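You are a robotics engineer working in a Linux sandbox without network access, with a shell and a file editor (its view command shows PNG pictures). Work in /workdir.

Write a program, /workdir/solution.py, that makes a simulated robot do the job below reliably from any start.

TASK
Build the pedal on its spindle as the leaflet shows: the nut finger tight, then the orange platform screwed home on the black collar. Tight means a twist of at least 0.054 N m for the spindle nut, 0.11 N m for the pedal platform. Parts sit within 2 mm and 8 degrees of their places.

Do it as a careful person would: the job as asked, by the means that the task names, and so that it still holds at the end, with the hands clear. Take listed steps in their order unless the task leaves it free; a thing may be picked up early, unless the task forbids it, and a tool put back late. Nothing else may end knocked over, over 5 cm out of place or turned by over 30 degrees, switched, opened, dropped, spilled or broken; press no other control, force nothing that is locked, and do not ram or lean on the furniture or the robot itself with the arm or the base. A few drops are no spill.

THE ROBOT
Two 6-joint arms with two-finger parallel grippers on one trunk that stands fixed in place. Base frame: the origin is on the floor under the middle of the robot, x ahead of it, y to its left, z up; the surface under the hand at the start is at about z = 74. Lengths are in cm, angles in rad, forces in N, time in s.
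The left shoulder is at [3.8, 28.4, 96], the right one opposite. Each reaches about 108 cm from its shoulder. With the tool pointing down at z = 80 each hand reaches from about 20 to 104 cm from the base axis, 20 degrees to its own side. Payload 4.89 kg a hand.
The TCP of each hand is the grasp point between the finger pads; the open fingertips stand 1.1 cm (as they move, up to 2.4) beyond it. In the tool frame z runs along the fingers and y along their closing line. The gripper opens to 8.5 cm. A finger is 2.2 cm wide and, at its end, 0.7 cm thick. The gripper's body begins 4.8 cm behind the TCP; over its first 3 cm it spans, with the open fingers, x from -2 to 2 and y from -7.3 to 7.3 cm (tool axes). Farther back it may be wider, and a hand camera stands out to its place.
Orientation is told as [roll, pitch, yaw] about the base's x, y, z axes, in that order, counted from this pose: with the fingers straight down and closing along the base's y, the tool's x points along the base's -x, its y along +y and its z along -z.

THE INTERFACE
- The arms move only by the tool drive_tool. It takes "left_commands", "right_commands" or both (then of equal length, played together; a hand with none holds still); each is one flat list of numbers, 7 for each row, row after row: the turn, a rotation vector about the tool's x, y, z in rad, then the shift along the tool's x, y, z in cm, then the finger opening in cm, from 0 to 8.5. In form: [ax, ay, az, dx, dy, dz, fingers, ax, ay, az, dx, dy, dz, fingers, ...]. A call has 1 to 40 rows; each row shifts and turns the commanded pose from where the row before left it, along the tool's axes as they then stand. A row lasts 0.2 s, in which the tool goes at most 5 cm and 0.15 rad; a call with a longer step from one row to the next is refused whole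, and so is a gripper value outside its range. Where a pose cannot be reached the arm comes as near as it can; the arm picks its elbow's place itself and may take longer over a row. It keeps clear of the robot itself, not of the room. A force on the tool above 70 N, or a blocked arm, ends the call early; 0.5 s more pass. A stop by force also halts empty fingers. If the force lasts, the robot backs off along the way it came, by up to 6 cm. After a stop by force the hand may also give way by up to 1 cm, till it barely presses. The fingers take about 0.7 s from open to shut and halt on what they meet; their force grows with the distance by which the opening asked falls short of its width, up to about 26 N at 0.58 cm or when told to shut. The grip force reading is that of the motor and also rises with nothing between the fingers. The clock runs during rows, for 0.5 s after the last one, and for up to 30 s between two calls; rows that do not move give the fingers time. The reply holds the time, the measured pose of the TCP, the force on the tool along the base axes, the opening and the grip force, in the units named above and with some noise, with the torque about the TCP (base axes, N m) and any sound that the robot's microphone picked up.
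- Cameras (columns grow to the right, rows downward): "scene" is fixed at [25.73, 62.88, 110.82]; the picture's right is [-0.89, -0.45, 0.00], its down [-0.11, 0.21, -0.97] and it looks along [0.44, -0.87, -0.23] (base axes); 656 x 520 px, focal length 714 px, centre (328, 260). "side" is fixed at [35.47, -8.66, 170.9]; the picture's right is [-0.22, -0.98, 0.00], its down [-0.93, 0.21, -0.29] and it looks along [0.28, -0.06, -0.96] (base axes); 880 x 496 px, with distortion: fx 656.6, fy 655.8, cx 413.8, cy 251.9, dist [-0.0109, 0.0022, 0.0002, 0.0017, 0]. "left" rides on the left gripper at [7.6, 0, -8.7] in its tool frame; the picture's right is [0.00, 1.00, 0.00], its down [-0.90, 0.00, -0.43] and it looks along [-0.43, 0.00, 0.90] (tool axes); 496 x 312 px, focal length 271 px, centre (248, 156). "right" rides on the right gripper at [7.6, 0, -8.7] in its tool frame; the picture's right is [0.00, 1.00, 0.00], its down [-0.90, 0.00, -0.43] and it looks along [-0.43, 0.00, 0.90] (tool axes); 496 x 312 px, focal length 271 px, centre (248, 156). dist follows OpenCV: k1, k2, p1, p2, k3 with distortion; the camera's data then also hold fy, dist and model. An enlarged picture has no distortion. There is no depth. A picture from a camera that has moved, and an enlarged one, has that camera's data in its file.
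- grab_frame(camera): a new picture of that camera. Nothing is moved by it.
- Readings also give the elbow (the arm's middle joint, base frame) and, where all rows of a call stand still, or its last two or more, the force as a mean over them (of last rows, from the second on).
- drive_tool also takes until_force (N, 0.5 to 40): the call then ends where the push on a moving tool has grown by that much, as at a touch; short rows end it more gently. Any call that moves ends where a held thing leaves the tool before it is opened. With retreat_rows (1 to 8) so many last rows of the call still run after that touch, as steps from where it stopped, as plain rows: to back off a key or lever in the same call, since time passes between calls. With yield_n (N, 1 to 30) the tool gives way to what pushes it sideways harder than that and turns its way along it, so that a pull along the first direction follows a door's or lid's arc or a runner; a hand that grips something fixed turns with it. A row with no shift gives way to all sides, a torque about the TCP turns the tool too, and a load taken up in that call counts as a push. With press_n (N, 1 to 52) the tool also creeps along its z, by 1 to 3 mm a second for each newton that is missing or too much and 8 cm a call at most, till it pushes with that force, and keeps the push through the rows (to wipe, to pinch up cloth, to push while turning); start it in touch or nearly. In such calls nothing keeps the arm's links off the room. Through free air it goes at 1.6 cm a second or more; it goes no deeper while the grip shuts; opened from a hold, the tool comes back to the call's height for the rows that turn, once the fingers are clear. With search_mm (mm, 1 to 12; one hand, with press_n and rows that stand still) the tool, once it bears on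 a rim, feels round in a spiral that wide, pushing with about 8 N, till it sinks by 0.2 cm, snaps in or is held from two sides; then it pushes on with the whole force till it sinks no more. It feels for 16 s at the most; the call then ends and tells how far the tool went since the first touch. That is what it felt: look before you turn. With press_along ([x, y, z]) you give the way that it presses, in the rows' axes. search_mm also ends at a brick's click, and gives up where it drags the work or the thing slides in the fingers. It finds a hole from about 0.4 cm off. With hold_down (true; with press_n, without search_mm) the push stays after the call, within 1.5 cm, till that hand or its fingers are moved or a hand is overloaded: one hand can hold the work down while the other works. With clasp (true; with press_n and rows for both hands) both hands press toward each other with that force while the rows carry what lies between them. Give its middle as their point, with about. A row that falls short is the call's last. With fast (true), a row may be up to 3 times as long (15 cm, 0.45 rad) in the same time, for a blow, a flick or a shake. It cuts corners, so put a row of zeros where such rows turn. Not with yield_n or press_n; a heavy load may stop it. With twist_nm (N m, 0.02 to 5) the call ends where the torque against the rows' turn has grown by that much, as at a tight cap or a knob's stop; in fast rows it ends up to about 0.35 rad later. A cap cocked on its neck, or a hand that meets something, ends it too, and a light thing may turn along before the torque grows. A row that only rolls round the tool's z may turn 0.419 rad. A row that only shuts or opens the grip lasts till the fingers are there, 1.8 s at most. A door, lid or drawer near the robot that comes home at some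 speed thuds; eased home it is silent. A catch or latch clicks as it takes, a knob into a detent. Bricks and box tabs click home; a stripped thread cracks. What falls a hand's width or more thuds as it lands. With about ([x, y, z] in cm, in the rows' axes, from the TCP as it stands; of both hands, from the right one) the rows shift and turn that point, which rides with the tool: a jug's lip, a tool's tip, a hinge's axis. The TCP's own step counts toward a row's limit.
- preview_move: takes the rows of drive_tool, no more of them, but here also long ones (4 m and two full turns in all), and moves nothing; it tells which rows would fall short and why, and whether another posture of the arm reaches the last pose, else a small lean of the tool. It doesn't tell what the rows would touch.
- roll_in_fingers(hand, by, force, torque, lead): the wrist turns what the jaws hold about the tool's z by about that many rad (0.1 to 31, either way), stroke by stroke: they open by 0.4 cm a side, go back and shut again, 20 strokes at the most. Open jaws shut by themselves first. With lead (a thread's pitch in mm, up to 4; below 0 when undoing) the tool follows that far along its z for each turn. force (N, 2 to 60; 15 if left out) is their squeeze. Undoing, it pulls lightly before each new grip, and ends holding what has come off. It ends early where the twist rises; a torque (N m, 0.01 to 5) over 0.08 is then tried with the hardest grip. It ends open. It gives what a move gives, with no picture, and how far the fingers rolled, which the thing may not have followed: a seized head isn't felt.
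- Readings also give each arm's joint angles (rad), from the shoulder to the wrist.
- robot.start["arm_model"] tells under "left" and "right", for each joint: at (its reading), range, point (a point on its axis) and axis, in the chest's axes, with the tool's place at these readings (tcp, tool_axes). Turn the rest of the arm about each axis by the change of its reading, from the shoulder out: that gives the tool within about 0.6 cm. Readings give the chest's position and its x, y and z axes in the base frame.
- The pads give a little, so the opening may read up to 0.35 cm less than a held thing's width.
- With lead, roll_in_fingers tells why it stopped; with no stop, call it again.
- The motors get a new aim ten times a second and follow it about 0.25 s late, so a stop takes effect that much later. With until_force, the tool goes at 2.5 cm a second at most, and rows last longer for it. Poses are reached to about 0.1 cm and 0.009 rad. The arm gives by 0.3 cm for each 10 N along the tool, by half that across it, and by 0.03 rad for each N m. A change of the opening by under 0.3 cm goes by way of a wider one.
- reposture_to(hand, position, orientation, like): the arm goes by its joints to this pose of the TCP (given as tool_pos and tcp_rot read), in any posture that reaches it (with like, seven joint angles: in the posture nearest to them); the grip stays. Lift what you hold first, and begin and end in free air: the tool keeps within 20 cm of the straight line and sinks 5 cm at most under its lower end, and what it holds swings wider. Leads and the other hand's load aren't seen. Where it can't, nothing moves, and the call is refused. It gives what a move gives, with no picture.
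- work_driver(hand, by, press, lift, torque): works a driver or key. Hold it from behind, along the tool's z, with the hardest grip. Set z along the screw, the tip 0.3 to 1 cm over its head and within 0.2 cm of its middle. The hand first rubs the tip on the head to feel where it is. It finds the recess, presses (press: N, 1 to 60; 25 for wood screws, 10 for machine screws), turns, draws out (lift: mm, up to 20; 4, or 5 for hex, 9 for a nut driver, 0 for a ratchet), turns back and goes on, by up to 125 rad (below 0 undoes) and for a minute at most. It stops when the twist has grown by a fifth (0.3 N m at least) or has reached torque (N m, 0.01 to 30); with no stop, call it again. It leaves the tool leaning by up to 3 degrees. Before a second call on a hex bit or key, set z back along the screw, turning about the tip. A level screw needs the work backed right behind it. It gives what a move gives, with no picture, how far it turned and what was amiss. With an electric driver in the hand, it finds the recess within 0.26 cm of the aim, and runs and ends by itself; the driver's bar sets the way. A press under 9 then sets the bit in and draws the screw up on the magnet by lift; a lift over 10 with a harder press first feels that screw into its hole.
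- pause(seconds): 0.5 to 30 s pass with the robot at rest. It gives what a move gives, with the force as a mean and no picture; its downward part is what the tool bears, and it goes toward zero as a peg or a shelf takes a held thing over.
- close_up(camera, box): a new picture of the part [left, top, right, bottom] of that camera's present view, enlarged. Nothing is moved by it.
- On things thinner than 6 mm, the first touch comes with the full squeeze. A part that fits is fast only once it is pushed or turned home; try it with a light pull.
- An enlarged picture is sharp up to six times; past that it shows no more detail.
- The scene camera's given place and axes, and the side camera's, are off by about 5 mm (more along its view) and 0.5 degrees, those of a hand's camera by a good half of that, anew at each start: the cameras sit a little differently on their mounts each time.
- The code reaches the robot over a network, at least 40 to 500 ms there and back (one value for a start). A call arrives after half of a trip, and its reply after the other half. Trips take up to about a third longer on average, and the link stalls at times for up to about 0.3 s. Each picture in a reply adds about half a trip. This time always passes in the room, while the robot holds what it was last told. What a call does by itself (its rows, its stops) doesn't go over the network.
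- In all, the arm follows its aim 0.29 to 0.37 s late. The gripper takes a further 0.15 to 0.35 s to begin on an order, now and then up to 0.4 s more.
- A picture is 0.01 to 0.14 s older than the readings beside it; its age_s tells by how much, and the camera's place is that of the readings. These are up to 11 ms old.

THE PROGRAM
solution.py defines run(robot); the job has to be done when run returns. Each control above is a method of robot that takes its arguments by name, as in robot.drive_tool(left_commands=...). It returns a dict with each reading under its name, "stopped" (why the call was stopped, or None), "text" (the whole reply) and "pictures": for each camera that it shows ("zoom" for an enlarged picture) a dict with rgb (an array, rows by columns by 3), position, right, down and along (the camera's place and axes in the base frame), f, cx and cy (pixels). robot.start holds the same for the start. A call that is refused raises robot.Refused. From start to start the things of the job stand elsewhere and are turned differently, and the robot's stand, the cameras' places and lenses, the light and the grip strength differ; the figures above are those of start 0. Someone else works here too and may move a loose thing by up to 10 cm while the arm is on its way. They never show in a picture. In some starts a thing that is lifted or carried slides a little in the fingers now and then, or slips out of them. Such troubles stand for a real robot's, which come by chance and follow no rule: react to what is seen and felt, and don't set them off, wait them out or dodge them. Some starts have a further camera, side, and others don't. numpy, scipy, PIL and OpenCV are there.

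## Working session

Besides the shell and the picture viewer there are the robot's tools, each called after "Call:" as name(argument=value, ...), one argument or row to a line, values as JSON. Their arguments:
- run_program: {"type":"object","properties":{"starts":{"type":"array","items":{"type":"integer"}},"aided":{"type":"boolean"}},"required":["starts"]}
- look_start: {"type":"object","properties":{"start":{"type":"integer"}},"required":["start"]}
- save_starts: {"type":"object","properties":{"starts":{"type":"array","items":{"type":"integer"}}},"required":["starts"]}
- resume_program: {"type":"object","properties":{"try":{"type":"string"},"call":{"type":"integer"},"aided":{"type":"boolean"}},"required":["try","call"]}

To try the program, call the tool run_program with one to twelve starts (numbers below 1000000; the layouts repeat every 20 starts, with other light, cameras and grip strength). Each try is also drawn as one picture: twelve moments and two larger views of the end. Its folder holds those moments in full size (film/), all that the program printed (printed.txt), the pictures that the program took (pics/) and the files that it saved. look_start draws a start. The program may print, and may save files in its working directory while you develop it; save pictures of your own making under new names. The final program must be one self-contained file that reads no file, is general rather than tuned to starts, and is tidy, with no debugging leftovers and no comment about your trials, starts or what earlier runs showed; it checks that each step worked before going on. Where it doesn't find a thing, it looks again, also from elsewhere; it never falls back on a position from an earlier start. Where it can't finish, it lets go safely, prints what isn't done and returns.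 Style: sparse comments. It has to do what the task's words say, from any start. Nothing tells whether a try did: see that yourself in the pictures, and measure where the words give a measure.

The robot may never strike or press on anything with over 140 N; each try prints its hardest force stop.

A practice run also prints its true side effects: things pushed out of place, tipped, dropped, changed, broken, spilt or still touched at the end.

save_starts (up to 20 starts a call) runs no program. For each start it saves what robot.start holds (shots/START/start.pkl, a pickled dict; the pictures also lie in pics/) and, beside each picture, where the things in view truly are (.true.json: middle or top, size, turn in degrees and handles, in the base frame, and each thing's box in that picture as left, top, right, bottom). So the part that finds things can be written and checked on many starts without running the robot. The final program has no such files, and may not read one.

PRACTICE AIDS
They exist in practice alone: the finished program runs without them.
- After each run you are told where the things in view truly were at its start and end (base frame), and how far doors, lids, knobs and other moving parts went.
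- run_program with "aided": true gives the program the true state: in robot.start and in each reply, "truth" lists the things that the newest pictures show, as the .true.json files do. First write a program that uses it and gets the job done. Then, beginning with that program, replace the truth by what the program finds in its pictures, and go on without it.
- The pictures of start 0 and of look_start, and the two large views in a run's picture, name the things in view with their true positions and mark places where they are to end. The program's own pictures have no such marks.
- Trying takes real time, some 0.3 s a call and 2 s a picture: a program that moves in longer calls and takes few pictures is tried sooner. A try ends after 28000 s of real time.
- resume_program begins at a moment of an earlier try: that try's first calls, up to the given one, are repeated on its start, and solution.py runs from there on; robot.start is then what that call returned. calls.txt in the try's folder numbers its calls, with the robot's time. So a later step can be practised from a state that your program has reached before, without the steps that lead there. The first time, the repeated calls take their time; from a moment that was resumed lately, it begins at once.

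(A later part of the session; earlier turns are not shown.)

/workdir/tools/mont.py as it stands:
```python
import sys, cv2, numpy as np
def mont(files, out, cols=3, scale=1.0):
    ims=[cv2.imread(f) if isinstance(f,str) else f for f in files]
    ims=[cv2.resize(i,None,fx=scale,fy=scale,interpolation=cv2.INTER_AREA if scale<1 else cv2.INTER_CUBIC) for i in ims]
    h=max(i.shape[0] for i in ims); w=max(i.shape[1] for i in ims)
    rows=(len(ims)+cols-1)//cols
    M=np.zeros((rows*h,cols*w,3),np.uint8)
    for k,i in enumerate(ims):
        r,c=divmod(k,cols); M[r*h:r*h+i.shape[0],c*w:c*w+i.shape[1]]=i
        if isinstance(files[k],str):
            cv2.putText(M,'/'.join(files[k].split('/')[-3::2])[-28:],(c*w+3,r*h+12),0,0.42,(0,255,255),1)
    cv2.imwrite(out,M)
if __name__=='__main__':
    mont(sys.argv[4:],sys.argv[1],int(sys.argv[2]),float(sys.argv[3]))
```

```bash
cd /workdir; cat src/40_parts.py src/50_bench.py
```

```text
# ---- The parts, and fitting their outlines to pictures

def join(curves):
    return tuple(np.concatenate(column) for column in zip(*curves))


class Kind:
    """A sort of turned part: cylinders (radius, from, to) along its axis, and circles on its two end faces."""
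    grain, flats, zoom = 1., 0, 6.
    sight = np.array([.06, .12, .2, .35, .55, .8, 1.1, 1.5])

    def __init__(self, name, half, cylinders, circles, colour, grip):
        self.name, self.half, self.cylinders, self.colour = name, half, cylinders, colour
        self.radius, self.reversible = cylinders[0][0], len(cylinders) == 1
        self.width = 2 * self.radius
        self.grip_at, self.grip_depth = grip
        self.rims = join([circle(r, end * half) for r in circles for end in (-1, 1)] + self.curves())

    def curves(self):
        return [circle(r, h) for r, *ends in self.cylinders for h in ends]

    def flanks(self, across):
        return [(r * across, low, high) for r, low, high in self.cylinders]

    def solid(self, points):
        out, along = np.hypot(points[..., 0], points[..., 1]), points[..., 2]
        within = [(out < r - .01) & (along > low + .005) & (along < high - .005) for r, low, high in self.cylinders]
        return np.any(within, 0)

    def stances(self):
        """The ways in which such a part may rest."""
        whole = np.linspace(0, 2 * np.pi, 24, endpoint=False)
        found = [rot(UP * yaw) for yaw in (whole[:12] / 3 if self.flats else [0])]
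        found += [rot(UP * yaw) @ rot([0, np.pi / 2, 0]) for yaw in whole[:12 if self.reversible else 24]]
        for tilt in (.5, 1.) if self.reversible else (.5, 1., 2.1, 2.6):
            found += [rot(UP * yaw) @ rot([0, tilt, 0]) for yaw in whole[::2]]
        return found + ([] if self.reversible else [rot([0, np.pi, 0])])

    def outline(self, eye):
        """The edges seen from this point in the part's axes, as points and short tangents."""
        flanks = self.flanks(unit(np.cross(UP, eye) + 1e-9))
        points, tangents = join([self.rims] + [line(s * out + low * UP, s * out + high * UP, .13 * self.grain)
                                               for out, low, high in flanks for s in (-1, 1)])
        seen = ~self.solid(points + unit(eye - points) * self.sight[:, None, None]).any(0)
        return points[seen], tangents[seen]


class Hexagon(Kind):
    """A nut; its x axis is square to a pair of flats."""
    flats = 6

    def corners(self):
        return [heading((k + .5) * np.pi / 3) * self.radius / np.cos(np.pi / 6) for k in range(6)]

    def curves(self):
        corners = self.corners()
        return [line(corners[k] + h * UP, corners[k - 1] + h * UP) for k in range(6) for h in self.cylinders[0][1:]]

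    def flanks(self, across):
        return [(max(self.corners(), key=lambda corner: corner @ across), *self.cylinders[0][1:])]


class Frame(Kind):
    """The platform: an eight-sided frame with a cross bar round a hub; its x axis is square to the frame."""
    grain, flats, zoom = 2.5, 2, 2.
    sight = np.r_[.08, np.arange(.2, 3, .25), np.arange(3, 9, .4)]
    thickness, outer = .8, [(.9, 5.05), (3.3, 5.05), (4.72, 3.63), (4.72, -2.33), (3.3, -3.75), (.9, -3.75)]
    windows = ([(.9, 4.5), (3.07, 4.5), (4.17, 3.4), (4.17, .95), (.9, .95)],
               [(.9, .35), (4.17, .35), (4.17, -2.1), (3.07, -3.2), (.9, -3.2)])

    def curves(self):
        curves = [circle(self.radius, -self.half)]
        for side, face in itertools.product((-1, 1), (-self.thickness, self.thickness)):
            for chain in (self.outer, *self.windows):
                corners = [(face, side * y, z) for y, z in chain]
                curves += [line(a, b, .3) for a, b in zip(corners, corners[1:])]
            curves += [line((face, side * y, z), (0, side * y, z), .3) for y, z in self.outer[1:-1]]
        return curves

    def solid(self, points):
        y, z = abs(points[..., 1]), abs(points[..., 2] - .65)
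        depth = np.minimum(np.minimum(4.72 - y, 4.4 - z), (7.7 - y - z) / np.sqrt(2))
        bars = (depth > .01) & ((depth < .54) | (z < .29))
        return super().solid(points) | bars & (abs(points[..., 0]) < self.thickness - .01)

    def stances(self):
        whole = np.linspace(0, 2 * np.pi, 60, endpoint=False)
        return [rot(UP * yaw) for yaw in whole[:30]] + [rot(UP * yaw) @ rot([0, np.pi / 2, 0]) for yaw in whole]


def green(light, red, blue):
    return ramp(red, -.4, -.55) * ramp(blue, -.3, -.42)


def black(light, red, blue):
    return ramp(light, -.65, -1.) * ramp(np.hypot(red, blue), .4, .25)


def brass(light, red, blue):
    return ramp(blue, -.45, -.65) * ramp(abs(red - .33), .32, .2)


def steel(light, red, blue):
    return ramp(light, .22, .45) * ramp(red, -.15, -.08) * ramp(blue, -.35, -.25)


def steel_and_red(light, red, blue):
    return np.maximum(steel(light, red, blue), ramp(red, .2, .35) * ramp(blue, -.4, -.28))


def orange(light, red, blue):
    return ramp(red, .55, .7) * ramp(blue, -.2, -.35)


SEAL = Kind('seal', .2, [(.89, -.1, .1)], [.54, .81], green, (0, .35))
COLLAR = Kind('collar', .9, [(1.08, -.9, .1), (.75, .1, .9)], [.58], black, (-.4, .35))
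BEARING = Kind('bearing', .25, [(.645, -.22, .22)], [.31, .42, .54], steel_and_red, (0, .18))
SLEEVE = Kind('sleeve', 1.1, [(.505, -1.09, 1.09)], [.32], brass, (0, .4))
NUT = Hexagon('nut', .35, [(.495, -.31, .31)], [.31], steel, (0, .2))
PLATFORM = Frame('platform', 5.05, [(.9, -5.05, .5), (.82, .5, 5.05)], [], orange, (3.95, 1.1))
KINDS = (SEAL, COLLAR, BEARING, SLEEVE, NUT, PLATFORM)


class Part:
    """A part in a pose; the last column of axes is the axis of its bore."""

    def __init__(self, kind, middle, axes):
        self.kind, self.middle, self.axes = kind, np.asarray(middle, float), axes
        if kind.reversible and axes[2, 2] < 0:
            self.axes = axes @ rot([np.pi, 0, 0])
        self.evidence = self.match = 0.

    @property
    def tilt(self):
        return np.arccos(np.clip(self.axes[2, 2], -1, 1))

    def points(self):
        return self.middle + self.kind.rims[0] @ self.axes.T

    def bottom(self):
        return self.middle - self.axes[:, 2] * self.kind.half

    def moved(self, shift, turn=(0, 0, 0)):
        return Part(self.kind, self.middle + shift, rot(turn) @ self.axes)

    def swung(self, pivot, turn):
        return self.moved(pivot + rot(turn) @ (self.middle - pivot) - self.middle, turn)


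class Edges:
    """The strength and direction of a view's edges, blurred by so many cm at this point."""

    def __init__(self, view, point, blur):
        self.view = view
        self.scale = view.scale(point)
        sigma = max(.6, blur * self.scale)
        level = np.log(cv2.GaussianBlur(view.rgb, (0, 0), sigma) + 10)
        gy, gx = np.gradient(level, axis=(0, 1))
        xx, yy, xy = (gx * gx).mean(2), (gy * gy).mean(2), (gx * gy).mean(2)
        size = np.sqrt(xx + yy) + 1e-6
        self.field = np.dstack([yy - xx, -2 * xy]) / (size * (size + .08 / np.hypot(sigma, 1)))[..., None]
        self.field = self.field.astype(np.float32)

    def expect(self, part):
        """The part's visible edge points in its own axes, their doubled directions, and their whole length."""
        points, tangents = part.kind.outline((self.view.origin - part.middle) @ part.axes)
        start = self.view.project(part.middle + points @ part.axes.T)
        step = (self.view.project(part.middle + (points + tangents) @ part.axes.T) - start) @ [1, 1j] / self.scale
        step *= self.view.inside(start)
        doubled = step ** 2 / (abs(step) + 1e-9)
        return points, np.stack([doubled.real, doubled.imag], -1), abs(step).sum()

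    def support(self, points, doubled):
        return np.einsum('...nk,nk->...', self.view.sample(self.view.project(points), self.field), doubled)


def best_shift(part, edges, shifts):
    """The part moved by whichever of these shifts fits best."""
    total = length = 0
    for edge in edges:
        points, doubled, size = edge.expect(part)
        total += edge.support(part.middle + points @ part.axes.T + shifts[:, None], doubled)
        length += size
    best = part.moved(shifts[np.argmax(total)])
    best.evidence, best.match = (total.max() - .2 * length) / len(edges), total.max() / max(length, 1e-6)
    return best


def refine(part, edges, freedoms, step=.06):
    """Fits the part to the edges; freedoms are rows of shift and turn along which it may move."""
    freedoms = np.array(freedoms, float)
    for size in (step, step / 2):
        expected = [edge.expect(part) for edge in edges]

        def cost(x):
            change = x @ freedoms
            axes = rot(change[3:]) @ part.axes
            return -sum(edge.support(part.middle + change[:3] + points @ axes.T, doubled)
                        for edge, (points, doubled, _) in zip(edges, expected))
        simplex = np.vstack([np.zeros(len(freedoms)), size * np.eye(len(freedoms))])
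        fit = minimize(cost, simplex[0], method='Nelder-Mead',
                       options=dict(initial_simplex=simplex, xatol=.004, fatol=.01, maxfev=250))
        part = part.moved(*np.split(fit.x @ freedoms, 2))
    return best_shift(part, edges, np.zeros((1, 3)))


def all_freedoms(part, tilting=True):
    turns = list(part.axes.T[:2] if tilting else []) + ([part.axes[:, 2]] if part.kind.flats else [])
    lever = max(part.kind.radius, part.kind.half)
    return [[*shift, 0, 0, 0] for shift in np.eye(3)] + [[0, 0, 0, *turn / lever] for turn in turns]


def fit_part(kind, spot, views, bench):
    """The pose of a part of this kind that best explains the views, near the first view's ray to this spot."""
    edges = [Edges(view, spot, .05 * kind.grain) for view in views]
    reach = .4 + .35 * max(kind.radius, kind.half)
    shifts = level_grid((-reach, reach), (-reach, reach), 0, .09 * kind.grain).reshape(-1, 3)
    pixel, guesses = views[0].project(spot), []
    for axes in kind.stances():
        rise = -(kind.rims[0] @ axes[2]).min()
        for floor in bench.floors_near(spot, 2.5 * kind.grain if abs(axes[2, 2]) > .99 else 0):
            guesses.append(best_shift(Part(kind, views[0].on_level(pixel, floor + rise), axes), edges, shifts))
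    guesses.sort(key=lambda part: -part.evidence)
    edges = [Edges(view, spot, .025 * kind.grain) for view in views]
    part = max((refine(guess, edges, all_freedoms(guess), .06 * kind.grain) for guess in guesses[:3]),
               key=lambda p: p.evidence)
    if min(part.tilt, np.pi - part.tilt) < .14 / kind.grain:
        level = rot(UP * bearing_of(part.axes[:, 0])) @ rot([np.pi * (part.tilt > 1), 0, 0])
        floor = min(bench.floors_near(part.middle, .25), key=lambda z: abs(z + kind.half - part.middle[2]))
        part = Part(kind, part.middle, level)
        freedoms = all_freedoms(part, tilting=False)
        if abs(floor + kind.half - part.middle[2]) < .25:
            part.middle[2] = floor + kind.half
            del freedoms[2]
        part = refine(part, edges, freedoms, .03)
    return part


def colour_share(part, views):
    """How much of the part's outline is filled with its colour, in the middling view."""
    shares = []
    for view in views:
        mask = np.zeros(view.rgb.shape[:2], np.uint8)
        fill_hull(mask, view.project(part.points()), 1)
        if mask.any():
            shares.append(part.kind.colour(*view.tones()[mask > 0].T).mean())
    return np.median(shares) if shares else 0.


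def plausible(part, views):
    return part.match > .3 and colour_share(part, views) > .2


# ---- What stands on the table; the heights here count from the top of the plates

TABLE, SHOULDER, TIP, CRUISE = -.8, 1.2, 11.85, 17.2
SPINDLE = [(1.5, 4.6), (.95, 5.55), (.55, 7.8), (.3, TIP)]
Peg = namedtuple('Peg', 'place shoulder pin height')
PEGS = {'small parts': [Peg((-5, 2.5), .75, .52, 1.7), Peg((-5, -2.5), .475, .29, 1.8), Peg((0, 0), .475, .29, 3.),
                        Peg((4.8, 2.5), .475, .29, 1.8), Peg((4.8, -2.5), .875, .55, 2.7)],
        'large parts': [Peg((3.52, 0), 1., .65, 4.8), Peg((-5, 3), .475, .29, 1.9)]}


def without_specks(mask, size):
    return cv2.morphologyEx(mask.astype(np.uint8), cv2.MORPH_OPEN, np.ones((size, size), np.uint8))


class Bench:
    """The fixtures, the loose parts last seen, the parts on the spindle, and whatever else takes up room."""
    corner, size, cell = np.array([10., -100.]), np.array([120., 200.]), .25

    def __init__(self, plates, views):
        self.stand, *self.trays = self.plates = plates
        self.top = self.stand.middle[2] - SCREW_HEAD
        self.pegs = [peg._replace(place=at_height(tray.place(peg.place), self.top))
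                     for tray in self.trays for peg in PEGS[tray.name]]
        self.loose, self.fitted = [], []
        self.clutter = self.map_clutter(views)

    def spindle(self, height):
        return at_height(self.stand.middle, self.top + height)

    def map_clutter(self, views):
        """Whatever hides the table in all views is taken to rise steeply from where it begins."""
        grid = level_grid(*zip(self.corner, self.corner + self.size), self.top + TABLE, self.cell)
        free = np.any([plate.covers(grid, .8) for plate in self.plates], 0)
        around = np.any([plate.covers(grid, 3) for plate in self.plates], 0) & ~free
        seen = np.zeros_like(free)
        for view in views:
            pixels = view.project(grid)
            visible = view.inside(pixels) & (view.sample(pixels, view.past_fingers(.6)) > .9)
            tones = view.sample(pixels, view.tones())
            unlike = abs(tones - np.median(tones[visible & around], 0))
            free |= without_specks(visible & np.all(unlike < [.7, .12, .12], -1), 7) > 0
            seen |= visible
        blocked = without_specks(~free, 9)
        depth = cv2.distanceTransform(blocked, cv2.DIST_L2, 5) * self.cell
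        return np.minimum(2.1 * depth + 1, 28) * (depth > 0) * seen

    def clutter_at(self, points):
        cells = np.clip((points[..., :2] - self.corner) / self.cell + .5, 0, np.array(self.clutter.shape) - 1)
        return self.clutter[cells[..., 0].astype(int), cells[..., 1].astype(int)]

    def floors_near(self, spot, peg_within=0.):
        """The heights at which a part near this spot may rest."""
        floors = [self.top] if any(plate.covers(spot, 1) for plate in self.plates) else []
        if not any(plate.covers(spot, -1) for plate in self.plates):
            floors.append(self.top + TABLE)
        if any(apart(peg.place, spot) < peg_within for peg in self.pegs):
            floors.append(self.top + SHOULDER)
        return floors

    def floor_under(self, part):
        return self.top + (0 if any(plate.covers(part.middle, .3) for plate in self.plates) else TABLE)

    def spindle_shapes(self):
        lows = [0] + [high for _, high in SPINDLE]
        shapes = [self.spindle(0) + np.r_[circle(r, low)[0], circle(r, high)[0]]
                  for (r, high), low in zip(SPINDLE, lows)]
        return shapes + [part.points() for part in self.fitted]

    def shapes(self, without=None):
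        """Convex obstacles, each as some points on it."""
        shapes = [plate.corners() - SCREW_HEAD * UP for plate in self.plates] + self.spindle_shapes()
        for peg in self.pegs:
            shapes += [peg.place + circle(peg.shoulder, SHOULDER)[0], peg.place + circle(peg.pin, peg.height)[0]]
        return shapes + [part.points() for part in self.loose if part is not without]

    def update(self, parts, views):
        """Puts these parts in the place of all that the views would have shown."""
        def stale(old):
            in_view = sum(view.inside(view.project(old.middle), 20) for view in views) > len(views) / 2
            return in_view or any(overlap(old, part) for part in parts)
        self.loose = [old for old in self.loose if not stale(old)] + parts


class Relief:
    """The height of everything round a point, grown sideways by several margins."""
    cell, half, margins = .06, 30., (.06, .12, .24, .42)

    def __init__(self, bench, middle, without=None):
        self.corner = middle[:2] - self.half
        grid = level_grid(*zip(self.corner, self.corner + 2 * self.half), 0, self.cell)
        heights = np.zeros(grid.shape[:2], np.float32)
        for shape in sorted(bench.shapes(without), key=lambda points: points[:, 2].max()):
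            fill_hull(heights, (shape[:, :2] - self.corner)[:, ::-1] / self.cell, shape[:, 2].max())
        heights = np.maximum(heights, bench.top + TABLE + bench.clutter_at(grid)).astype(np.float32)
        sizes = [2 * round(margin / self.cell) + 1 for margin in self.margins]
        self.layers = [cv2.dilate(heights, cv2.getStructuringElement(cv2.MORPH_ELLIPSE, (n, n))) for n in sizes]

    def heights(self, points, layer=0):
        cells = np.clip((points[..., :2] - self.corner) / self.cell + .5, 0, min(self.layers[0].shape) - 1)
        return self.layers[layer][cells[..., 0].astype(int), cells[..., 1].astype(int)]

    def room(self, points):
        """The widest margin by which all these points are clear, or zero."""
        room = 0
        for layer, margin in enumerate(self.margins):
            if (points[:, 2] < self.heights(points, layer) + .02).any():
                break
            room = margin
        return room


def overlap(a, b):
    return np.linalg.norm(a.middle - b.middle) < .75 * (a.kind.radius + b.kind.radius)


def colour_spots(kind, view, bench):
    """Places on the table or the plates where this view shows a patch of the kind's colour."""
    cue = kind.colour(*np.moveaxis(view.tones(), 2, 0)) * view.past_fingers()
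    screws = [screw + circle(SCREW_R + .15, 0)[0] for plate in bench.plates for screw in plate.screws()]
    for shape in screws + bench.spindle_shapes():
        fill_hull(cue, view.project(shape + .12 * unit(shape - shape.mean(0))), 0)
    level = bench.top + kind.half
    size = (kind.radius + kind.half) / 2 * view.scale(view.on_level(view.centre, level))
    patches = cv2.GaussianBlur(cue.astype(np.float32), (0, 0), .7 * size)
    spots = view.on_level(peaks(patches, .13, int(2 * size) | 1, 30)[:, ::-1], level)
    return spots[bench.clutter_at(spots) < 2 + 3 * kind.half][:6]


def detect(kinds, views, bench):
    """The loose parts of these kinds that the views show."""
    fits = []
    for kind in kinds:
        tried = []
        for i, view in enumerate(views):
            for spot in colour_spots(kind, view, bench):
                ray = unit(spot - view.origin)
                if all(np.linalg.norm(np.cross(old - spot, ray)) > max(kind.radius, kind.half) for old in tried):
                    part = fit_part(kind, spot, views[i:] + views[:i], bench)
                    if plausible(part, views):
                        fits.append(part)
                    tried.append(part.middle if part in fits else spot)
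    parts = []
    for part in sorted(fits, key=lambda p: -p.evidence):
        if not any(overlap(part, other) for other in parts):
            parts.append(part)
    return parts
```

```bash
cd /workdir; cat src/60_grasps.py src/70_hand.py
```

```text
# ---- Choosing grasps

FINGER_HALF, TIP_CLEARANCE, LOWEST_PITCH, HIGHEST_PITCH = 1.1, .07, -.66, .924
Grasp = namedtuple('Grasp', 'tcp axes opening')


class Load:
    """A part in the fingers, in the tool's axes."""

    def __init__(self, part, tcp, tool):
        self.kind, self.middle, self.axes = part.kind, (part.middle - tcp) @ tool, tool.T @ part.axes
        self.gap = part.kind.width

    def part(self, tcp, tool):
        return Part(self.kind, tcp + tool @ self.middle, tool @ self.axes)

    def upright_pitch(self):
        return np.arctan2(self.axes[0, 2], -self.axes[2, 2])

    def upright_at(self, point, yaw):
        """The tool's pose that holds the part upright with its lower end at this point."""
        axes = pointing(yaw, self.upright_pitch())
        return point - axes @ (self.middle - self.kind.half * self.axes[:, 2]), axes


def gripper_points(gap, opening):
    """Points on those faces of the gripper that can be its underside, in the tool's axes."""
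    points = []
    for box, spacing in zip(finger_boxes(gap, opening) + BODY_BOXES, (.15, .25, .4, .5, .5, .5, .8, 1.2)):
        x, y, z = (np.linspace(low, high, int((high - low) / spacing) + 2) for low, high in box)
        points += [*itertools.product(x, y, z[-1:]), *itertools.product(x[[0, -1]], y, z[:-1])]
    return np.r_[points, np.array(points) * [1, -1, 1]]


def closing_yaws(part, step=.09):
    """Yaws at which the fingers close squarely across the part."""
    if abs(part.axes[2, 2]) < .99:
        yaws = bearing_of(part.axes[:, 2]) + np.array([0, np.pi])
    elif part.kind.flats:
        yaws = bearing_of(part.axes[:, 0]) + np.pi / 2 + np.linspace(0, 2 * np.pi, part.kind.flats, endpoint=False)
    else:
        yaws = np.arange(-2.34, 2.4, step)
    return [yaw for yaw in wrap(yaws) if abs(yaw) < 2.4 or abs(part.axes[2, 2]) < .99]


def grasp_at(part, axes, aside, depth, floor):
    """The TCP that has the part's grip point so far aside and so far behind the tips, or as deep as the floor lets."""
    kind = part.kind
    tips = part.middle + part.axes[:, 2] * kind.grip_at + axes @ [-aside, 0, depth]
    short = floor + TIP_CLEARANCE - (tips[2] - FINGER_HALF * abs(axes[2, 0]))
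    return tips - axes[:, 2] * (tip_reach(kind.width) + max(short, 0) / -axes[2, 2])


def openings(kind):
    return [(kind.width + extra, gripper_points(kind.width, kind.width + extra)) for extra in (1., .6)]


def mounting_grasp(part, bench, relief):
    """The best grasp from straight above with which the part can go onto the spindle, if there is one."""
    if part.tilt > .01:
        return None
    kind, floor, options = part.kind, bench.floor_under(part), []
    for opening, points in openings(kind):
        for yaw, aside in itertools.product(closing_yaws(part), [0] if kind.flats else [0, -.3, .3]):
            axes = pointing(yaw)
            tcp = grasp_at(part, axes, aside, kind.grip_depth, floor)
            room = relief.room(tcp + points @ axes.T)
            if room:
                merit = np.log(room) + 1.5 * opening - .2 * abs(yaw) - 3 * abs(aside)
                options.append((merit, Grasp(tcp, axes, opening)))
    return max(options, key=lambda option: option[0])[1] if options else None


def purchase(load):
    """The length over which the part touches the pads."""
    kind = load.kind
    along = np.linspace(*kind.cylinders[0][1:], 21)
    x, _, z = (load.middle + along[:, None] * load.axes[:, 2]).T
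    return np.mean((abs(x) < FINGER_HALF - .12) & (z < tip_reach(kind.width) - .06)) * np.ptp(along)


def setting_down(load, lying):
    """The pitch at which to set the load down, how far it then leans, and how far it has to fall."""
    kind = load.kind
    wanted = wrap(load.upright_pitch() + np.pi * np.array([-.5, .5] if lying else [0, kind.reversible]))
    pitches = np.clip(wanted, LOWEST_PITCH, HIGHEST_PITCH)
    best = np.argmin(abs(wanted - pitches))
    axes = pointing(0, pitches[best])
    fingers_end = axes[2, 2] * tip_reach(kind.width) - FINGER_HALF * abs(axes[2, 0])
    drop = load.part(np.zeros(3), axes).points()[:, 2].min() - fingers_end + TIP_CLEARANCE
    return pitches[best], abs(wanted - pitches)[best], max(drop, 0)


def shifting_grasps(part, bench, relief):
    """Ways, best first, to move the part into the open: (grasp, whether it has to be laid on its side for now)."""
    kind, floor, options = part.kind, bench.floor_under(part), []
    may_lean = {False: .58 * np.arctan(kind.radius / kind.half), True: .15}
    sweeps = openings(kind)
    for yaw, pitch in itertools.product(closing_yaws(part, .26), np.linspace(LOWEST_PITCH, HIGHEST_PITCH, 13)):
        axes = pointing(yaw, pitch)
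        for aside, lying in itertools.product(np.linspace(-1.4, 1.4, 15), (False, True)):
            tcp = grasp_at(part, axes, aside, .5, floor)
            load = Load(part, tcp, axes)
            hold = purchase(load) / min(np.ptp(kind.cylinders[0][1:]), .8)
            if hold < .6 or lying and (part.tilt < 1 or kind.half < .8 * kind.radius):
                continue
            put_pitch, lean, drop = setting_down(load, lying)
            if lean > may_lean[lying] or drop > .7:
                continue
            for opening, points in sweeps:
                room = relief.room(tcp + points @ axes.T)
                if room:
                    merit = .5 * np.log(room) + opening + 2 * min(hold, 1) - 2 * drop - 1.5 * lean - 3 * lying
                    merit -= .8 * abs(aside) + .4 * abs(pitch) + .4 * abs(put_pitch) + .1 * abs(yaw)
                    options.append((merit, Grasp(tcp, axes, opening), lying))
    return [option[1:] for option in sorted(options, key=lambda option: -option[0])]


def free_places(load, pitch, near, bench, relief):
    """Poses, nearest first, at which the load can be let go on open, level ground."""
    kind, points = load.kind, gripper_points(load.kind.width, load.kind.width + 1)
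    spots = (near * [1, 1, 0] + level_grid((-24, 12), (-21, 21), 0, 1.5)).reshape(-1, 3)
    around = np.concatenate([circle(r, 0)[0] for r in np.arange(0, 4 + max(kind.radius, kind.half), .4)])
    for spot in sorted(spots, key=lambda spot: apart(spot, near - [12, 0, 0])):
        floors = relief.heights(spot + around)
        if np.ptp(floors) > .01 or floors.max() > bench.top + .01:
            continue
        for yaw in np.array([1, -1, .7, -.7, .4, -.4, 1.3, -1.3, 0]) * np.pi / 2:
            axes = pointing(yaw, pitch)
            lowest = min(load.part(np.zeros(3), axes).points()[:, 2].min(), (points @ axes[2]).min() - TIP_CLEARANCE)
            tcp = at_height(spot - axes @ load.middle, floors[0] - lowest)
            if relief.room(tcp + points @ axes.T) > .4:
                yield tcp, axes


# ---- What a hand can do at the bench

GLANCES = [(0, 0), (-.9, 0), (.9, 0), (0, .4), (-1.6, .2), (1.6, .2), (-.5, .6), (.5, .6)]
NUDGES = [np.zeros(3)] * 2 + [radius * heading(yaw) for radius in (.12, .22) for yaw in (0, np.pi, 1.6, -1.6)]


class Hand(Arm):
    bench = load = None

    def route(self, goal, axes):
        """Waypoints up to a safe height, across, and down to this pose."""
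        safe = self.bench.top + CRUISE
        if self.load:
            safe += max(0, self.load.middle[2] + self.load.kind.half - 3.5)
        start, end = (at_height(point, max(point[2], safe)) for point in (self.aim, goal))
        halfway = pointing(*(yaw_and_pitch(self.aim_axes) + yaw_and_pitch(axes)) / 2)
        return [(start, self.aim_axes, 2.5), ((start + end) / 2, halfway, 4.), (end, axes, 4.), (goal, axes, 2.5)]

    def travel(self, goal, axes):
        self.go(self.route(goal, axes))
        self.check_load()

    def park(self):
        self.travel(self.bench.spindle(29) + [-18, 32 * self.sign, 0], pointing())

    def check_load(self):
        if self.load and self.read('finger_gap') < self.load.gap - .35:
            self.load = None
            raise Mishap('the part has slipped out')

    def held(self):
        return self.load.part(*self.pose())

    def glance(self, point, zoom, distance=28.):
        """Three pictures of this point, from sides on which nothing stands in the way."""
        relief = Relief(self.bench, point)

        def hidden(angles):
            ray = point - np.arange(1.8, 14, .3)[:, None] * (pointing(*angles) @ CAMERA_AXES[:, 2])
            return np.any(relief.heights(ray) > np.maximum(ray[:, 2], point[2] + 2))
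        points, views = gripper_points(OPEN, OPEN), []
        poses = [(viewpoint(point, pointing(*angles), distance), pointing(*angles))
                 for angles in sorted(GLANCES, key=hidden)]
        poses = [(at_height(tcp, max(tcp[2], self.bench.top + CRUISE - 1)), axes) for tcp, axes in poses]
        poses = [(tcp, axes) for tcp, axes in poses if relief.room(tcp + points @ axes.T) > .4][:3]
        self.opening = OPEN
        poses.sort(key=lambda pose: yaw_and_pitch(pose[1])[0], reverse=bool(yaw_and_pitch(self.aim_axes)[0] > 0))
        for tcp, axes in poses:
            self.travel(tcp, axes)
            views.append(self.look(point, zoom))
        return views

    def locate(self, kind, wanted, tray):
        """Looks for a loose part of this kind: on its tray, then farther and farther round it."""
        bench = self.bench
        steps = [(0, 0), (-12, 0), (0, -13), (0, 13), (-14, -18), (-14, 18), (0, -26), (0, 26), (8, 0), (-22, 0)]
        places = [tray.middle + [*step, 0] for step in steps]
        for place in places:
            views = self.glance(at_height(place, bench.top + 1), 1.8)
            bench.update(detect(wanted, views, bench), views)
            for rough in sorted((p for p in bench.loose if p.kind is kind), key=lambda p: p.tilt - p.match):
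                bench.loose.remove(rough)
                views = self.glance(rough.middle, kind.zoom, 27 if kind.half < 2 else 25)
                rivals = [fit_part(other, rough.middle, views, bench) for other in wanted if other is kind
                          or {other, kind} == {BEARING, NUT}]
                part = max(rivals, key=lambda p: p.evidence)
                if plausible(part, views):
                    bench.loose.append(part)
                    if part.kind is kind:
                        return part
        raise GiveUp(f'the {kind.name} is nowhere to be seen')

    def pick(self, part, grasp):
        kind = part.kind
        self.opening = grasp.opening
        self.travel(grasp.tcp + 4 * UP, grasp.axes)
        view = self.look(part.middle, min(kind.zoom, 4))
        now = refine(part, [Edges(view, part.middle, .03 * kind.grain)], np.eye(6)[:2], .06)
        if apart(now.middle, part.middle) > .25 or not plausible(now, [view]):
            raise Mishap('the part has been moved')
        self.move(grasp.tcp + 2.2 * UP, step=1.)
        self.feel(grasp.tcp, 4, .3)
        if self.pose()[0][2] > grasp.tcp[2] + .25:
            raise Mishap('something is in the way of the fingers')
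        self.fingers(kind.width - .25)
        gap = self.fingers(0)
        if not -.25 < gap - kind.width < .25:
            raise Mishap('the fingers have missed the part')
        self.bench.loose.remove(part)
        self.load = Load(part, *self.pose())
        self.load.middle[1], self.load.gap = 0, gap
        self.measure_load()
        self.move(self.aim + (4.2 if kind is PLATFORM else 2.2) * UP, step=.5)
        self.check_load()

    def measure_load(self, other_views=()):
        """Finds out how the part now lies in the fingers."""
        part, (tcp, tool), kind = self.held(), self.pose(), self.load.kind
        views = [self.look(part.middle, 1.5 if kind is PLATFORM else 4), *other_views]
        grip = part.middle + part.axes[:, 2] * kind.grip_at
        edges = [Edges(view, part.middle, .03 * kind.grain) for view in views]
        slides = np.linspace(-.9, .9, 31)[:, None] * tool[:, 2]
        guesses = [best_shift(part.swung(grip, tool[:, 1] * angle), edges, slides)
                   for angle in np.linspace(-.3, .3, 7) / kind.grain]
        guess = max(guesses, key=lambda p: p.evidence - .1 * np.linalg.norm(p.middle - part.middle))
        lever = max(kind.radius, kind.half)
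        freedoms = [[*tool[:, 0], 0, 0, 0], [*tool[:, 2], 0, 0, 0], [0, 0, 0, *tool[:, 1] / lever]]
        edges = [Edges(view, part.middle, .015 * kind.grain) for view in views]
        found = refine(guess, edges, freedoms, .04)
        if found.match > .25:
            gap, self.load = self.load.gap, Load(found, tcp, tool)
            self.load.gap = gap
        return found

    def let_go(self):
        width = self.load.kind.width if self.load else self.read('finger_gap')
        self.load = None
        self.fingers(min(OPEN, width + .9))

    def set_down(self, lying=False):
        """Sets what the hand holds down on open ground."""
        near = self.held().middle
        pitch = setting_down(self.load, lying)[0]
        places = free_places(self.load, pitch, near, self.bench, Relief(self.bench, near))
        for tcp, axes in itertools.islice(places, 40):
            if self.reaches(self.route(tcp, axes)):
                self.travel(tcp + 1.5 * UP, axes)
                self.feel(tcp - .05 * UP, 3)
                return self.let_go()
        raise GiveUp(f'there is no room to set the {self.load.kind.name} down')

    def fetch(self, kind, wanted, tray):
        """Takes up a part of this kind, upright and from above; one that lies awkwardly is first moved."""
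        for _ in range(5):
            part = self.locate(kind, wanted, tray)
            relief = Relief(self.bench, part.middle, part)
            grasp = mounting_grasp(part, self.bench, relief)
            if grasp:
                return self.pick(part, grasp)
            for grasp, lying in shifting_grasps(part, self.bench, relief)[:80]:
                if self.reaches(self.route(grasp.tcp, grasp.axes)):
                    self.pick(part, grasp)
                    self.set_down(lying)
                    break
            else:
                raise Mishap(f'the {kind.name} lies where the fingers cannot take it')
        raise Mishap(f'the {kind.name} does not stay upright')

    def slide_on(self, seat, yaw=0., force=5., slack=.3):
        """Lowers the load over the spindle until it bears; tells whether that was at its seat."""
        bench, height = self.bench, TIP + .4
        for nudge in NUDGES:
            self.move(*self.load.upright_at(bench.spindle(height) + nudge, yaw), step=.4)
            self.feel(self.load.upright_at(bench.spindle(seat - .3) + nudge, yaw)[0], force)
            self.check_load()
            height = self.held().bottom()[2] - bench.top
            if height < seat + slack:
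                return True
            self.move(self.aim + .4 * UP, step=.4)
            self.measure_load()
            height += .4
        return False

    def inspect(self, kind, lowest):
        """The part of this kind that sits on the spindle at this height or above, if there is one."""
        point, views = self.bench.spindle(lowest + kind.half), []
        self.opening = OPEN
        for yaw in (-.5, .5) if self.aim_axes[0, 1] > 0 else (.5, -.5):
            axes = pointing(yaw, -.55)
            tcp = viewpoint(point, axes, 27)
            self.travel(at_height(tcp, max(tcp[2], self.bench.top + CRUISE)), axes)
            views.append(self.look(point + UP * (kind is not PLATFORM), min(kind.zoom, 4)))
        edges = [Edges(view, point, .03 * kind.grain) for view in views]
        rises = np.arange(-.2, max(TIP - lowest, 1) + .2, .04)[:, None] * UP
        stances = [axes for axes in kind.stances() if axes[2, 2] > .99]
        part = max((best_shift(Part(kind, point, axes), edges, rises) for axes in stances), key=lambda p: p.evidence)
        part = refine(part, [Edges(view, point, .02 * kind.grain) for view in views], all_freedoms(part), .04)
        return part if plausible(part, views) and apart(part.middle, point) < .5 else None

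    def roll(self, angle, step=.4, lead=0., **options):
        """Turns about the tool's z, sinking by lead for each turn; tells why it stopped, if it did."""
        n, sink = int(np.ceil(abs(angle) / step)), lead * angle / (2 * np.pi)
        stop = self.drive([[0, 0, angle / n, 0, 0, sink / n, self.opening]] * n, **options)
        self.aim, self.aim_axes = self.aim + sink * self.aim_axes[:, 2], self.aim_axes @ rot([0, 0, angle])
        if stop:
            self.aim, self.aim_axes = self.pose()
        return stop

    def twist(self, readings):
        """The mean twist with which the tool is tightening."""
        values = []
        for _ in range(readings):
            self.note(self.robot.pause(seconds=.5))
            values.append(self.read('wrist_torque')[2])
        return np.mean(values)

    def tighten(self, goal, most, step=.04):
        """Turns on in small steps until the twist has reached the goal; gives the twist at the end."""
        for _ in range(int(most / step)):
            self.roll(step)
            if self.read('wrist_torque')[2] > goal - .04 and self.twist(5) > goal:
                break
        return self.twist(6)
```

```bash
cd /workdir; cat src/80_job.py; cat tools/tr.sh; cat tools/pics.py; cat tools/ld.py; ls runs; ls runs/016_start0
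```

```text
# ---- The job

STACK = [(SEAL, 5.55), (COLLAR, 5.95), (BEARING, 7.8), (SLEEVE, 8.3), (BEARING, 10.5)]
NUT_SEAT, PLATFORM_SEAT, THREAD_PITCH = 11.05, 6.95, .1
NUT_TWIST, PLATFORM_TWIST = .054, .11
TOUR = [(4, 0, -.35, 32), (14, -1.1, 0, 30), (5, 0, 0, 29), (16, 0, .45, 31), (6, 1.1, 0, 29), (15, .5, -.35, 32)]


class Job:
    def __init__(self, robot):
        readings = dict(robot.start)
        self.robot = robot
        self.hands = self.left, self.right = [Hand(robot, side, readings) for side in ('left', 'right')]
        self.bench, self.todo = None, [kind for kind, _ in STACK] + [NUT, PLATFORM]

    def wanted(self):
        return list(dict.fromkeys(self.todo))

    def find_stand(self):
        sightings = [s for hand in self.hands for s in find_plates(View(hand, self.robot.start['pictures'][hand.side]))]
        for (x, y), hand in itertools.product([(52, 16), (66, 20), (52, 40), (40, 16)], self.hands):
            if any(count == 4 and plate.name == 'stand' for count, plate in sightings):
                break
            hand.move(np.array([x, y * hand.sign, 112.]), pointing())
            sightings += find_plates(hand.look())
        if not best_plate(sightings, 'stand'):
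            raise GiveUp('the stand is nowhere to be seen')
        return best_plate(sightings, 'stand').middle

    def survey(self):
        """Both cameras tour the plates, which gives their places and the cameras' exact mounts."""
        middle, views = self.find_stand(), []
        for hand in self.hands:
            hand.move(at_height(hand.aim, max(hand.aim[2], middle[2] + 29)))
        for nearer in (0, 3, -3):
            for hand, other in itertools.permutations(self.hands):
                other.move(middle + [-18, 32 * other.sign, 29], pointing())
                for aside, yaw, pitch, distance in TOUR:
                    axes = pointing(yaw * hand.sign, pitch)
                    hand.move(viewpoint(middle + [-nearer, aside * hand.sign, 0], axes, distance), axes)
                    views.append(hand.look())
            sightings = [s for view in views for s in find_plates(view)]
            plates = [best_plate(sightings, name, middle) for name in PLATES]
            if all(plates) and calibrate(self.hands, views, plates):
                for hand in self.hands:
                    balance_colours(hand, views, plates[1:])
                self.bench = self.left.bench = self.right.bench = Bench(plates, views)
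                return self.right.park()
        raise GiveUp('the stand and the trays could not be measured')

    def recover(self, hand):
        """Gets a hand clear after a mishap, with nothing in it."""
        if hand.load and hand.read('finger_gap') > hand.load.gap - .35:
            if apart(hand.held().middle, self.bench.spindle(0)) > .5 or hand.held().bottom()[2] > self.bench.top + TIP - .5:
                hand.move(hand.aim + 2 * UP, step=.5)
                hand.set_down()
        hand.let_go()

    def stack(self, kind, seat):
        hand, bench = self.left, self.bench
        for _ in range(6):
            try:
                hand.fetch(kind, self.wanted(), bench.trays[0])
                hand.travel(*hand.load.upright_at(bench.spindle(TIP + 1), 0))
                hand.measure_load()
                if not hand.slide_on(seat, slack=.5 if kind is SEAL else .3):
                    raise Mishap(f'the {kind.name} does not go on')
                hand.let_go()
            except Mishap:
                self.recover(hand)
            part = hand.inspect(kind, seat)
            if part and part.bottom()[2] < bench.top + seat + .15 and part.tilt < .12:
                return bench.fitted.append(Part(kind, bench.spindle(seat + kind.half), np.eye(3)))
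            if part:
                raise GiveUp(f'the {kind.name} is stuck')
        raise GiveUp(f'the {kind.name} would not go onto the spindle')

    def screw_nut(self):
        hand, bench = self.right, self.bench
        first_yaw = bearing_of(bench.spindle(0) - [3.8, -28.4, 0]) + 2.8
        for _ in range(6):
            try:
                hand.fetch(NUT, self.wanted(), bench.trays[1])
                hand.travel(*hand.load.upright_at(bench.spindle(TIP + 1), 0))
                hand.roll(-first_yaw)
                hand.measure_load()
                if not hand.slide_on(TIP - .15, first_yaw, 3):
                    raise Mishap('the nut does not go on')
                break
            except Mishap:
                self.recover(hand)
        stroke = 5 * np.pi / 3
        hand.roll(stroke, .3, THREAD_PITCH)
        z = hand.aim[2]
        hand.feel(hand.aim + .4 * UP, 3, .08)
        hand.move(at_height(hand.aim, z), step=.2)
        tips = hand.held().bottom()[2] - bench.top
        for i in range(10):
            hand.load = None
            hand.fingers(2.)
            hand.roll(-stroke)
            tips -= .083 * (i > 0)
            hand.move(bench.spindle(max(tips, NUT_SEAT) + .15 + tip_reach(1)), pointing(first_yaw))
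            hand.fingers(.75)
            if hand.roll(stroke, .3, THREAD_PITCH, twist_nm=.05):
                hand.fingers(0)
                if hand.tighten(.09, .5) > .075:
                    break
        hand.fingers(2.)
        part = hand.inspect(NUT, NUT_SEAT)
        bench.fitted.append(part)

    def hold_pose(self):
        yaw = -.5
        axes = pointing(yaw + np.pi, 1.45)
        return self.bench.spindle(6.15) - axes[:, 2] * 1.61, axes, heading(yaw)

    def screw_platform(self):
        hand, holder, bench = self.right, self.left, self.bench
        grip, hold_axes, ahead = self.hold_pose()
        holder.opening = 5.
        far = at_height(grip - 16 * ahead, bench.top + 21)
        holder.move(far + 4 * UP, pointing())
        holder.repose(far, hold_axes, [.5, .2, 0, 1.7, .3, -1.57, 0])
        holder.move(at_height(grip - 10 * ahead, bench.top + 11.2), hold_axes)
        yaw = np.pi / 2
        for _ in range(6):
            try:
                hand.fetch(PLATFORM, self.wanted(), bench.trays[1])
                hand.travel(*hand.load.upright_at(bench.spindle(TIP + .8), yaw))
                hand.measure_load([holder.look(bench.spindle(TIP + 2), 3)])
                if not hand.slide_on(PLATFORM_SEAT + .4, yaw, slack=.6):
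                    raise Mishap('the platform does not go on')
                break
            except Mishap:
                self.recover(hand)
        hand.load = None
        hand.fingers(3.4)
        holder.move(grip - 4 * ahead, step=2.)
        holder.feel(grip, 6, .6)
        holder.fingers(2.)
        holder.fingers(0)
        height = PLATFORM_SEAT + .4
        for _ in range(14):
            hand.move(bench.spindle(height + 10.1 - 2.2 + 2.41), pointing(yaw), 1.5)
            hand.fingers(0)
            height = max(height - .05, PLATFORM_SEAT)
            if hand.roll(np.pi, .3, THREAD_PITCH, twist_nm=.07):
                twist = hand.tighten(.16, 1.2)
                if twist > .12:
                    break
            hand.fingers(3.4)
            hand.move(hand.aim + 3.2 * UP)
            hand.roll(yaw_and_pitch(hand.aim_axes)[0] - yaw)
        holder.fingers(5)
        holder.move(grip - 10 * ahead)
        hand.fingers(3.4)
        hand.inspect(PLATFORM, PLATFORM_SEAT)

    def build(self):
        self.survey()
        for kind, seat in STACK:
            self.stack(kind, seat)
            self.todo.remove(kind)
        self.left.park()
        self.screw_nut()
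        self.todo.remove(NUT)
        self.right.park()
        self.screw_platform()
        self.todo.remove(PLATFORM)
        self.right.park()


def run(robot):
    job = Job(robot)
    try:
        job.build()
    except (GiveUp, Mishap) as trouble:
        print(f'Not done: {", ".join(kind.name for kind in job.todo)} ({trouble}).')
#!/bin/sh
# usage: tr.sh run pattern [width]
f=/workdir/runs/$1/trace.txt; [ -f $f ] || f=/workdir/runs/$1/printed.txt
grep -E "$2" $f | sed -e 's/stopped in row \([0-9]*\) ([a-z]* hand): the force on the tool changed by as[a-z ]*/FSTOP\1 /' -e 's/\[View, View, View\]//' -e 's/\[[a-z, ]*platform\],* *//' -e 's/, /,/g' | cut -c1-${3:-230}
# usage: pics.py run out cols scale [tagfilter|a:b]
import sys; sys.path.insert(0,'/workdir/tools')
import pickle,cv2
from mont import mont
D=pickle.load(open(f'/workdir/runs/{sys.argv[1]}/log.pkl','rb'))['log']
sel=sys.argv[5] if len(sys.argv)>5 else ''
I=list(enumerate(D))
if ':' in sel: a,b=sel.split(':'); I=I[int(a or 0):int(b) if b else None]
elif sel: I=[(i,p) for i,p in I if any(w in p['tag'] for w in sel.split(','))]
ims=[]
for i,p in I:
    im=p['rgb'][:,:,::-1].copy()
    if im.shape[1]!=496: im=cv2.resize(im,None,fx=312/im.shape[0],fy=312/im.shape[0],interpolation=cv2.INTER_AREA)
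    cv2.putText(im,f"{i} {p['cam']} {p['tag']} n{p['n']}",(3,16),0,.55,(0,255,255),1); ims.append(im)
mont(ims,sys.argv[2],int(sys.argv[3]),float(sys.argv[4]))
import sys,pickle; sys.path.insert(0,'/workdir')
import numpy as np, cv2
import prog
from prog import *
def load(run):
    return pickle.load(open(f'/workdir/runs/{run}/log.pkl','rb'))
def mkview(p,mount=None):
    a=Arm(None,p['cam'],p['read'])
    if mount is not None: a.mount=mount
    v=View(a,p); v.tag=p['tag']; v.truth=p['truth']; v.side=p['cam']; v.n=p.get('n'); return v
002_start0
004_start0
005_start0
006_start0
007_start0
008_start0
009_start0
010_start0
011_start0
012_start11
012_start14
012_start15
012_start18
013_start0
014_start0
015_start0
016_start0
016_start1
016_start11
016_start14
016_start15
016_start16
016_start18
016_start19
016_start2
016_start3
016_start4
016_start5
calls.txt
film
film.png
log.pkl
pics
printed.txt
solution.py
```

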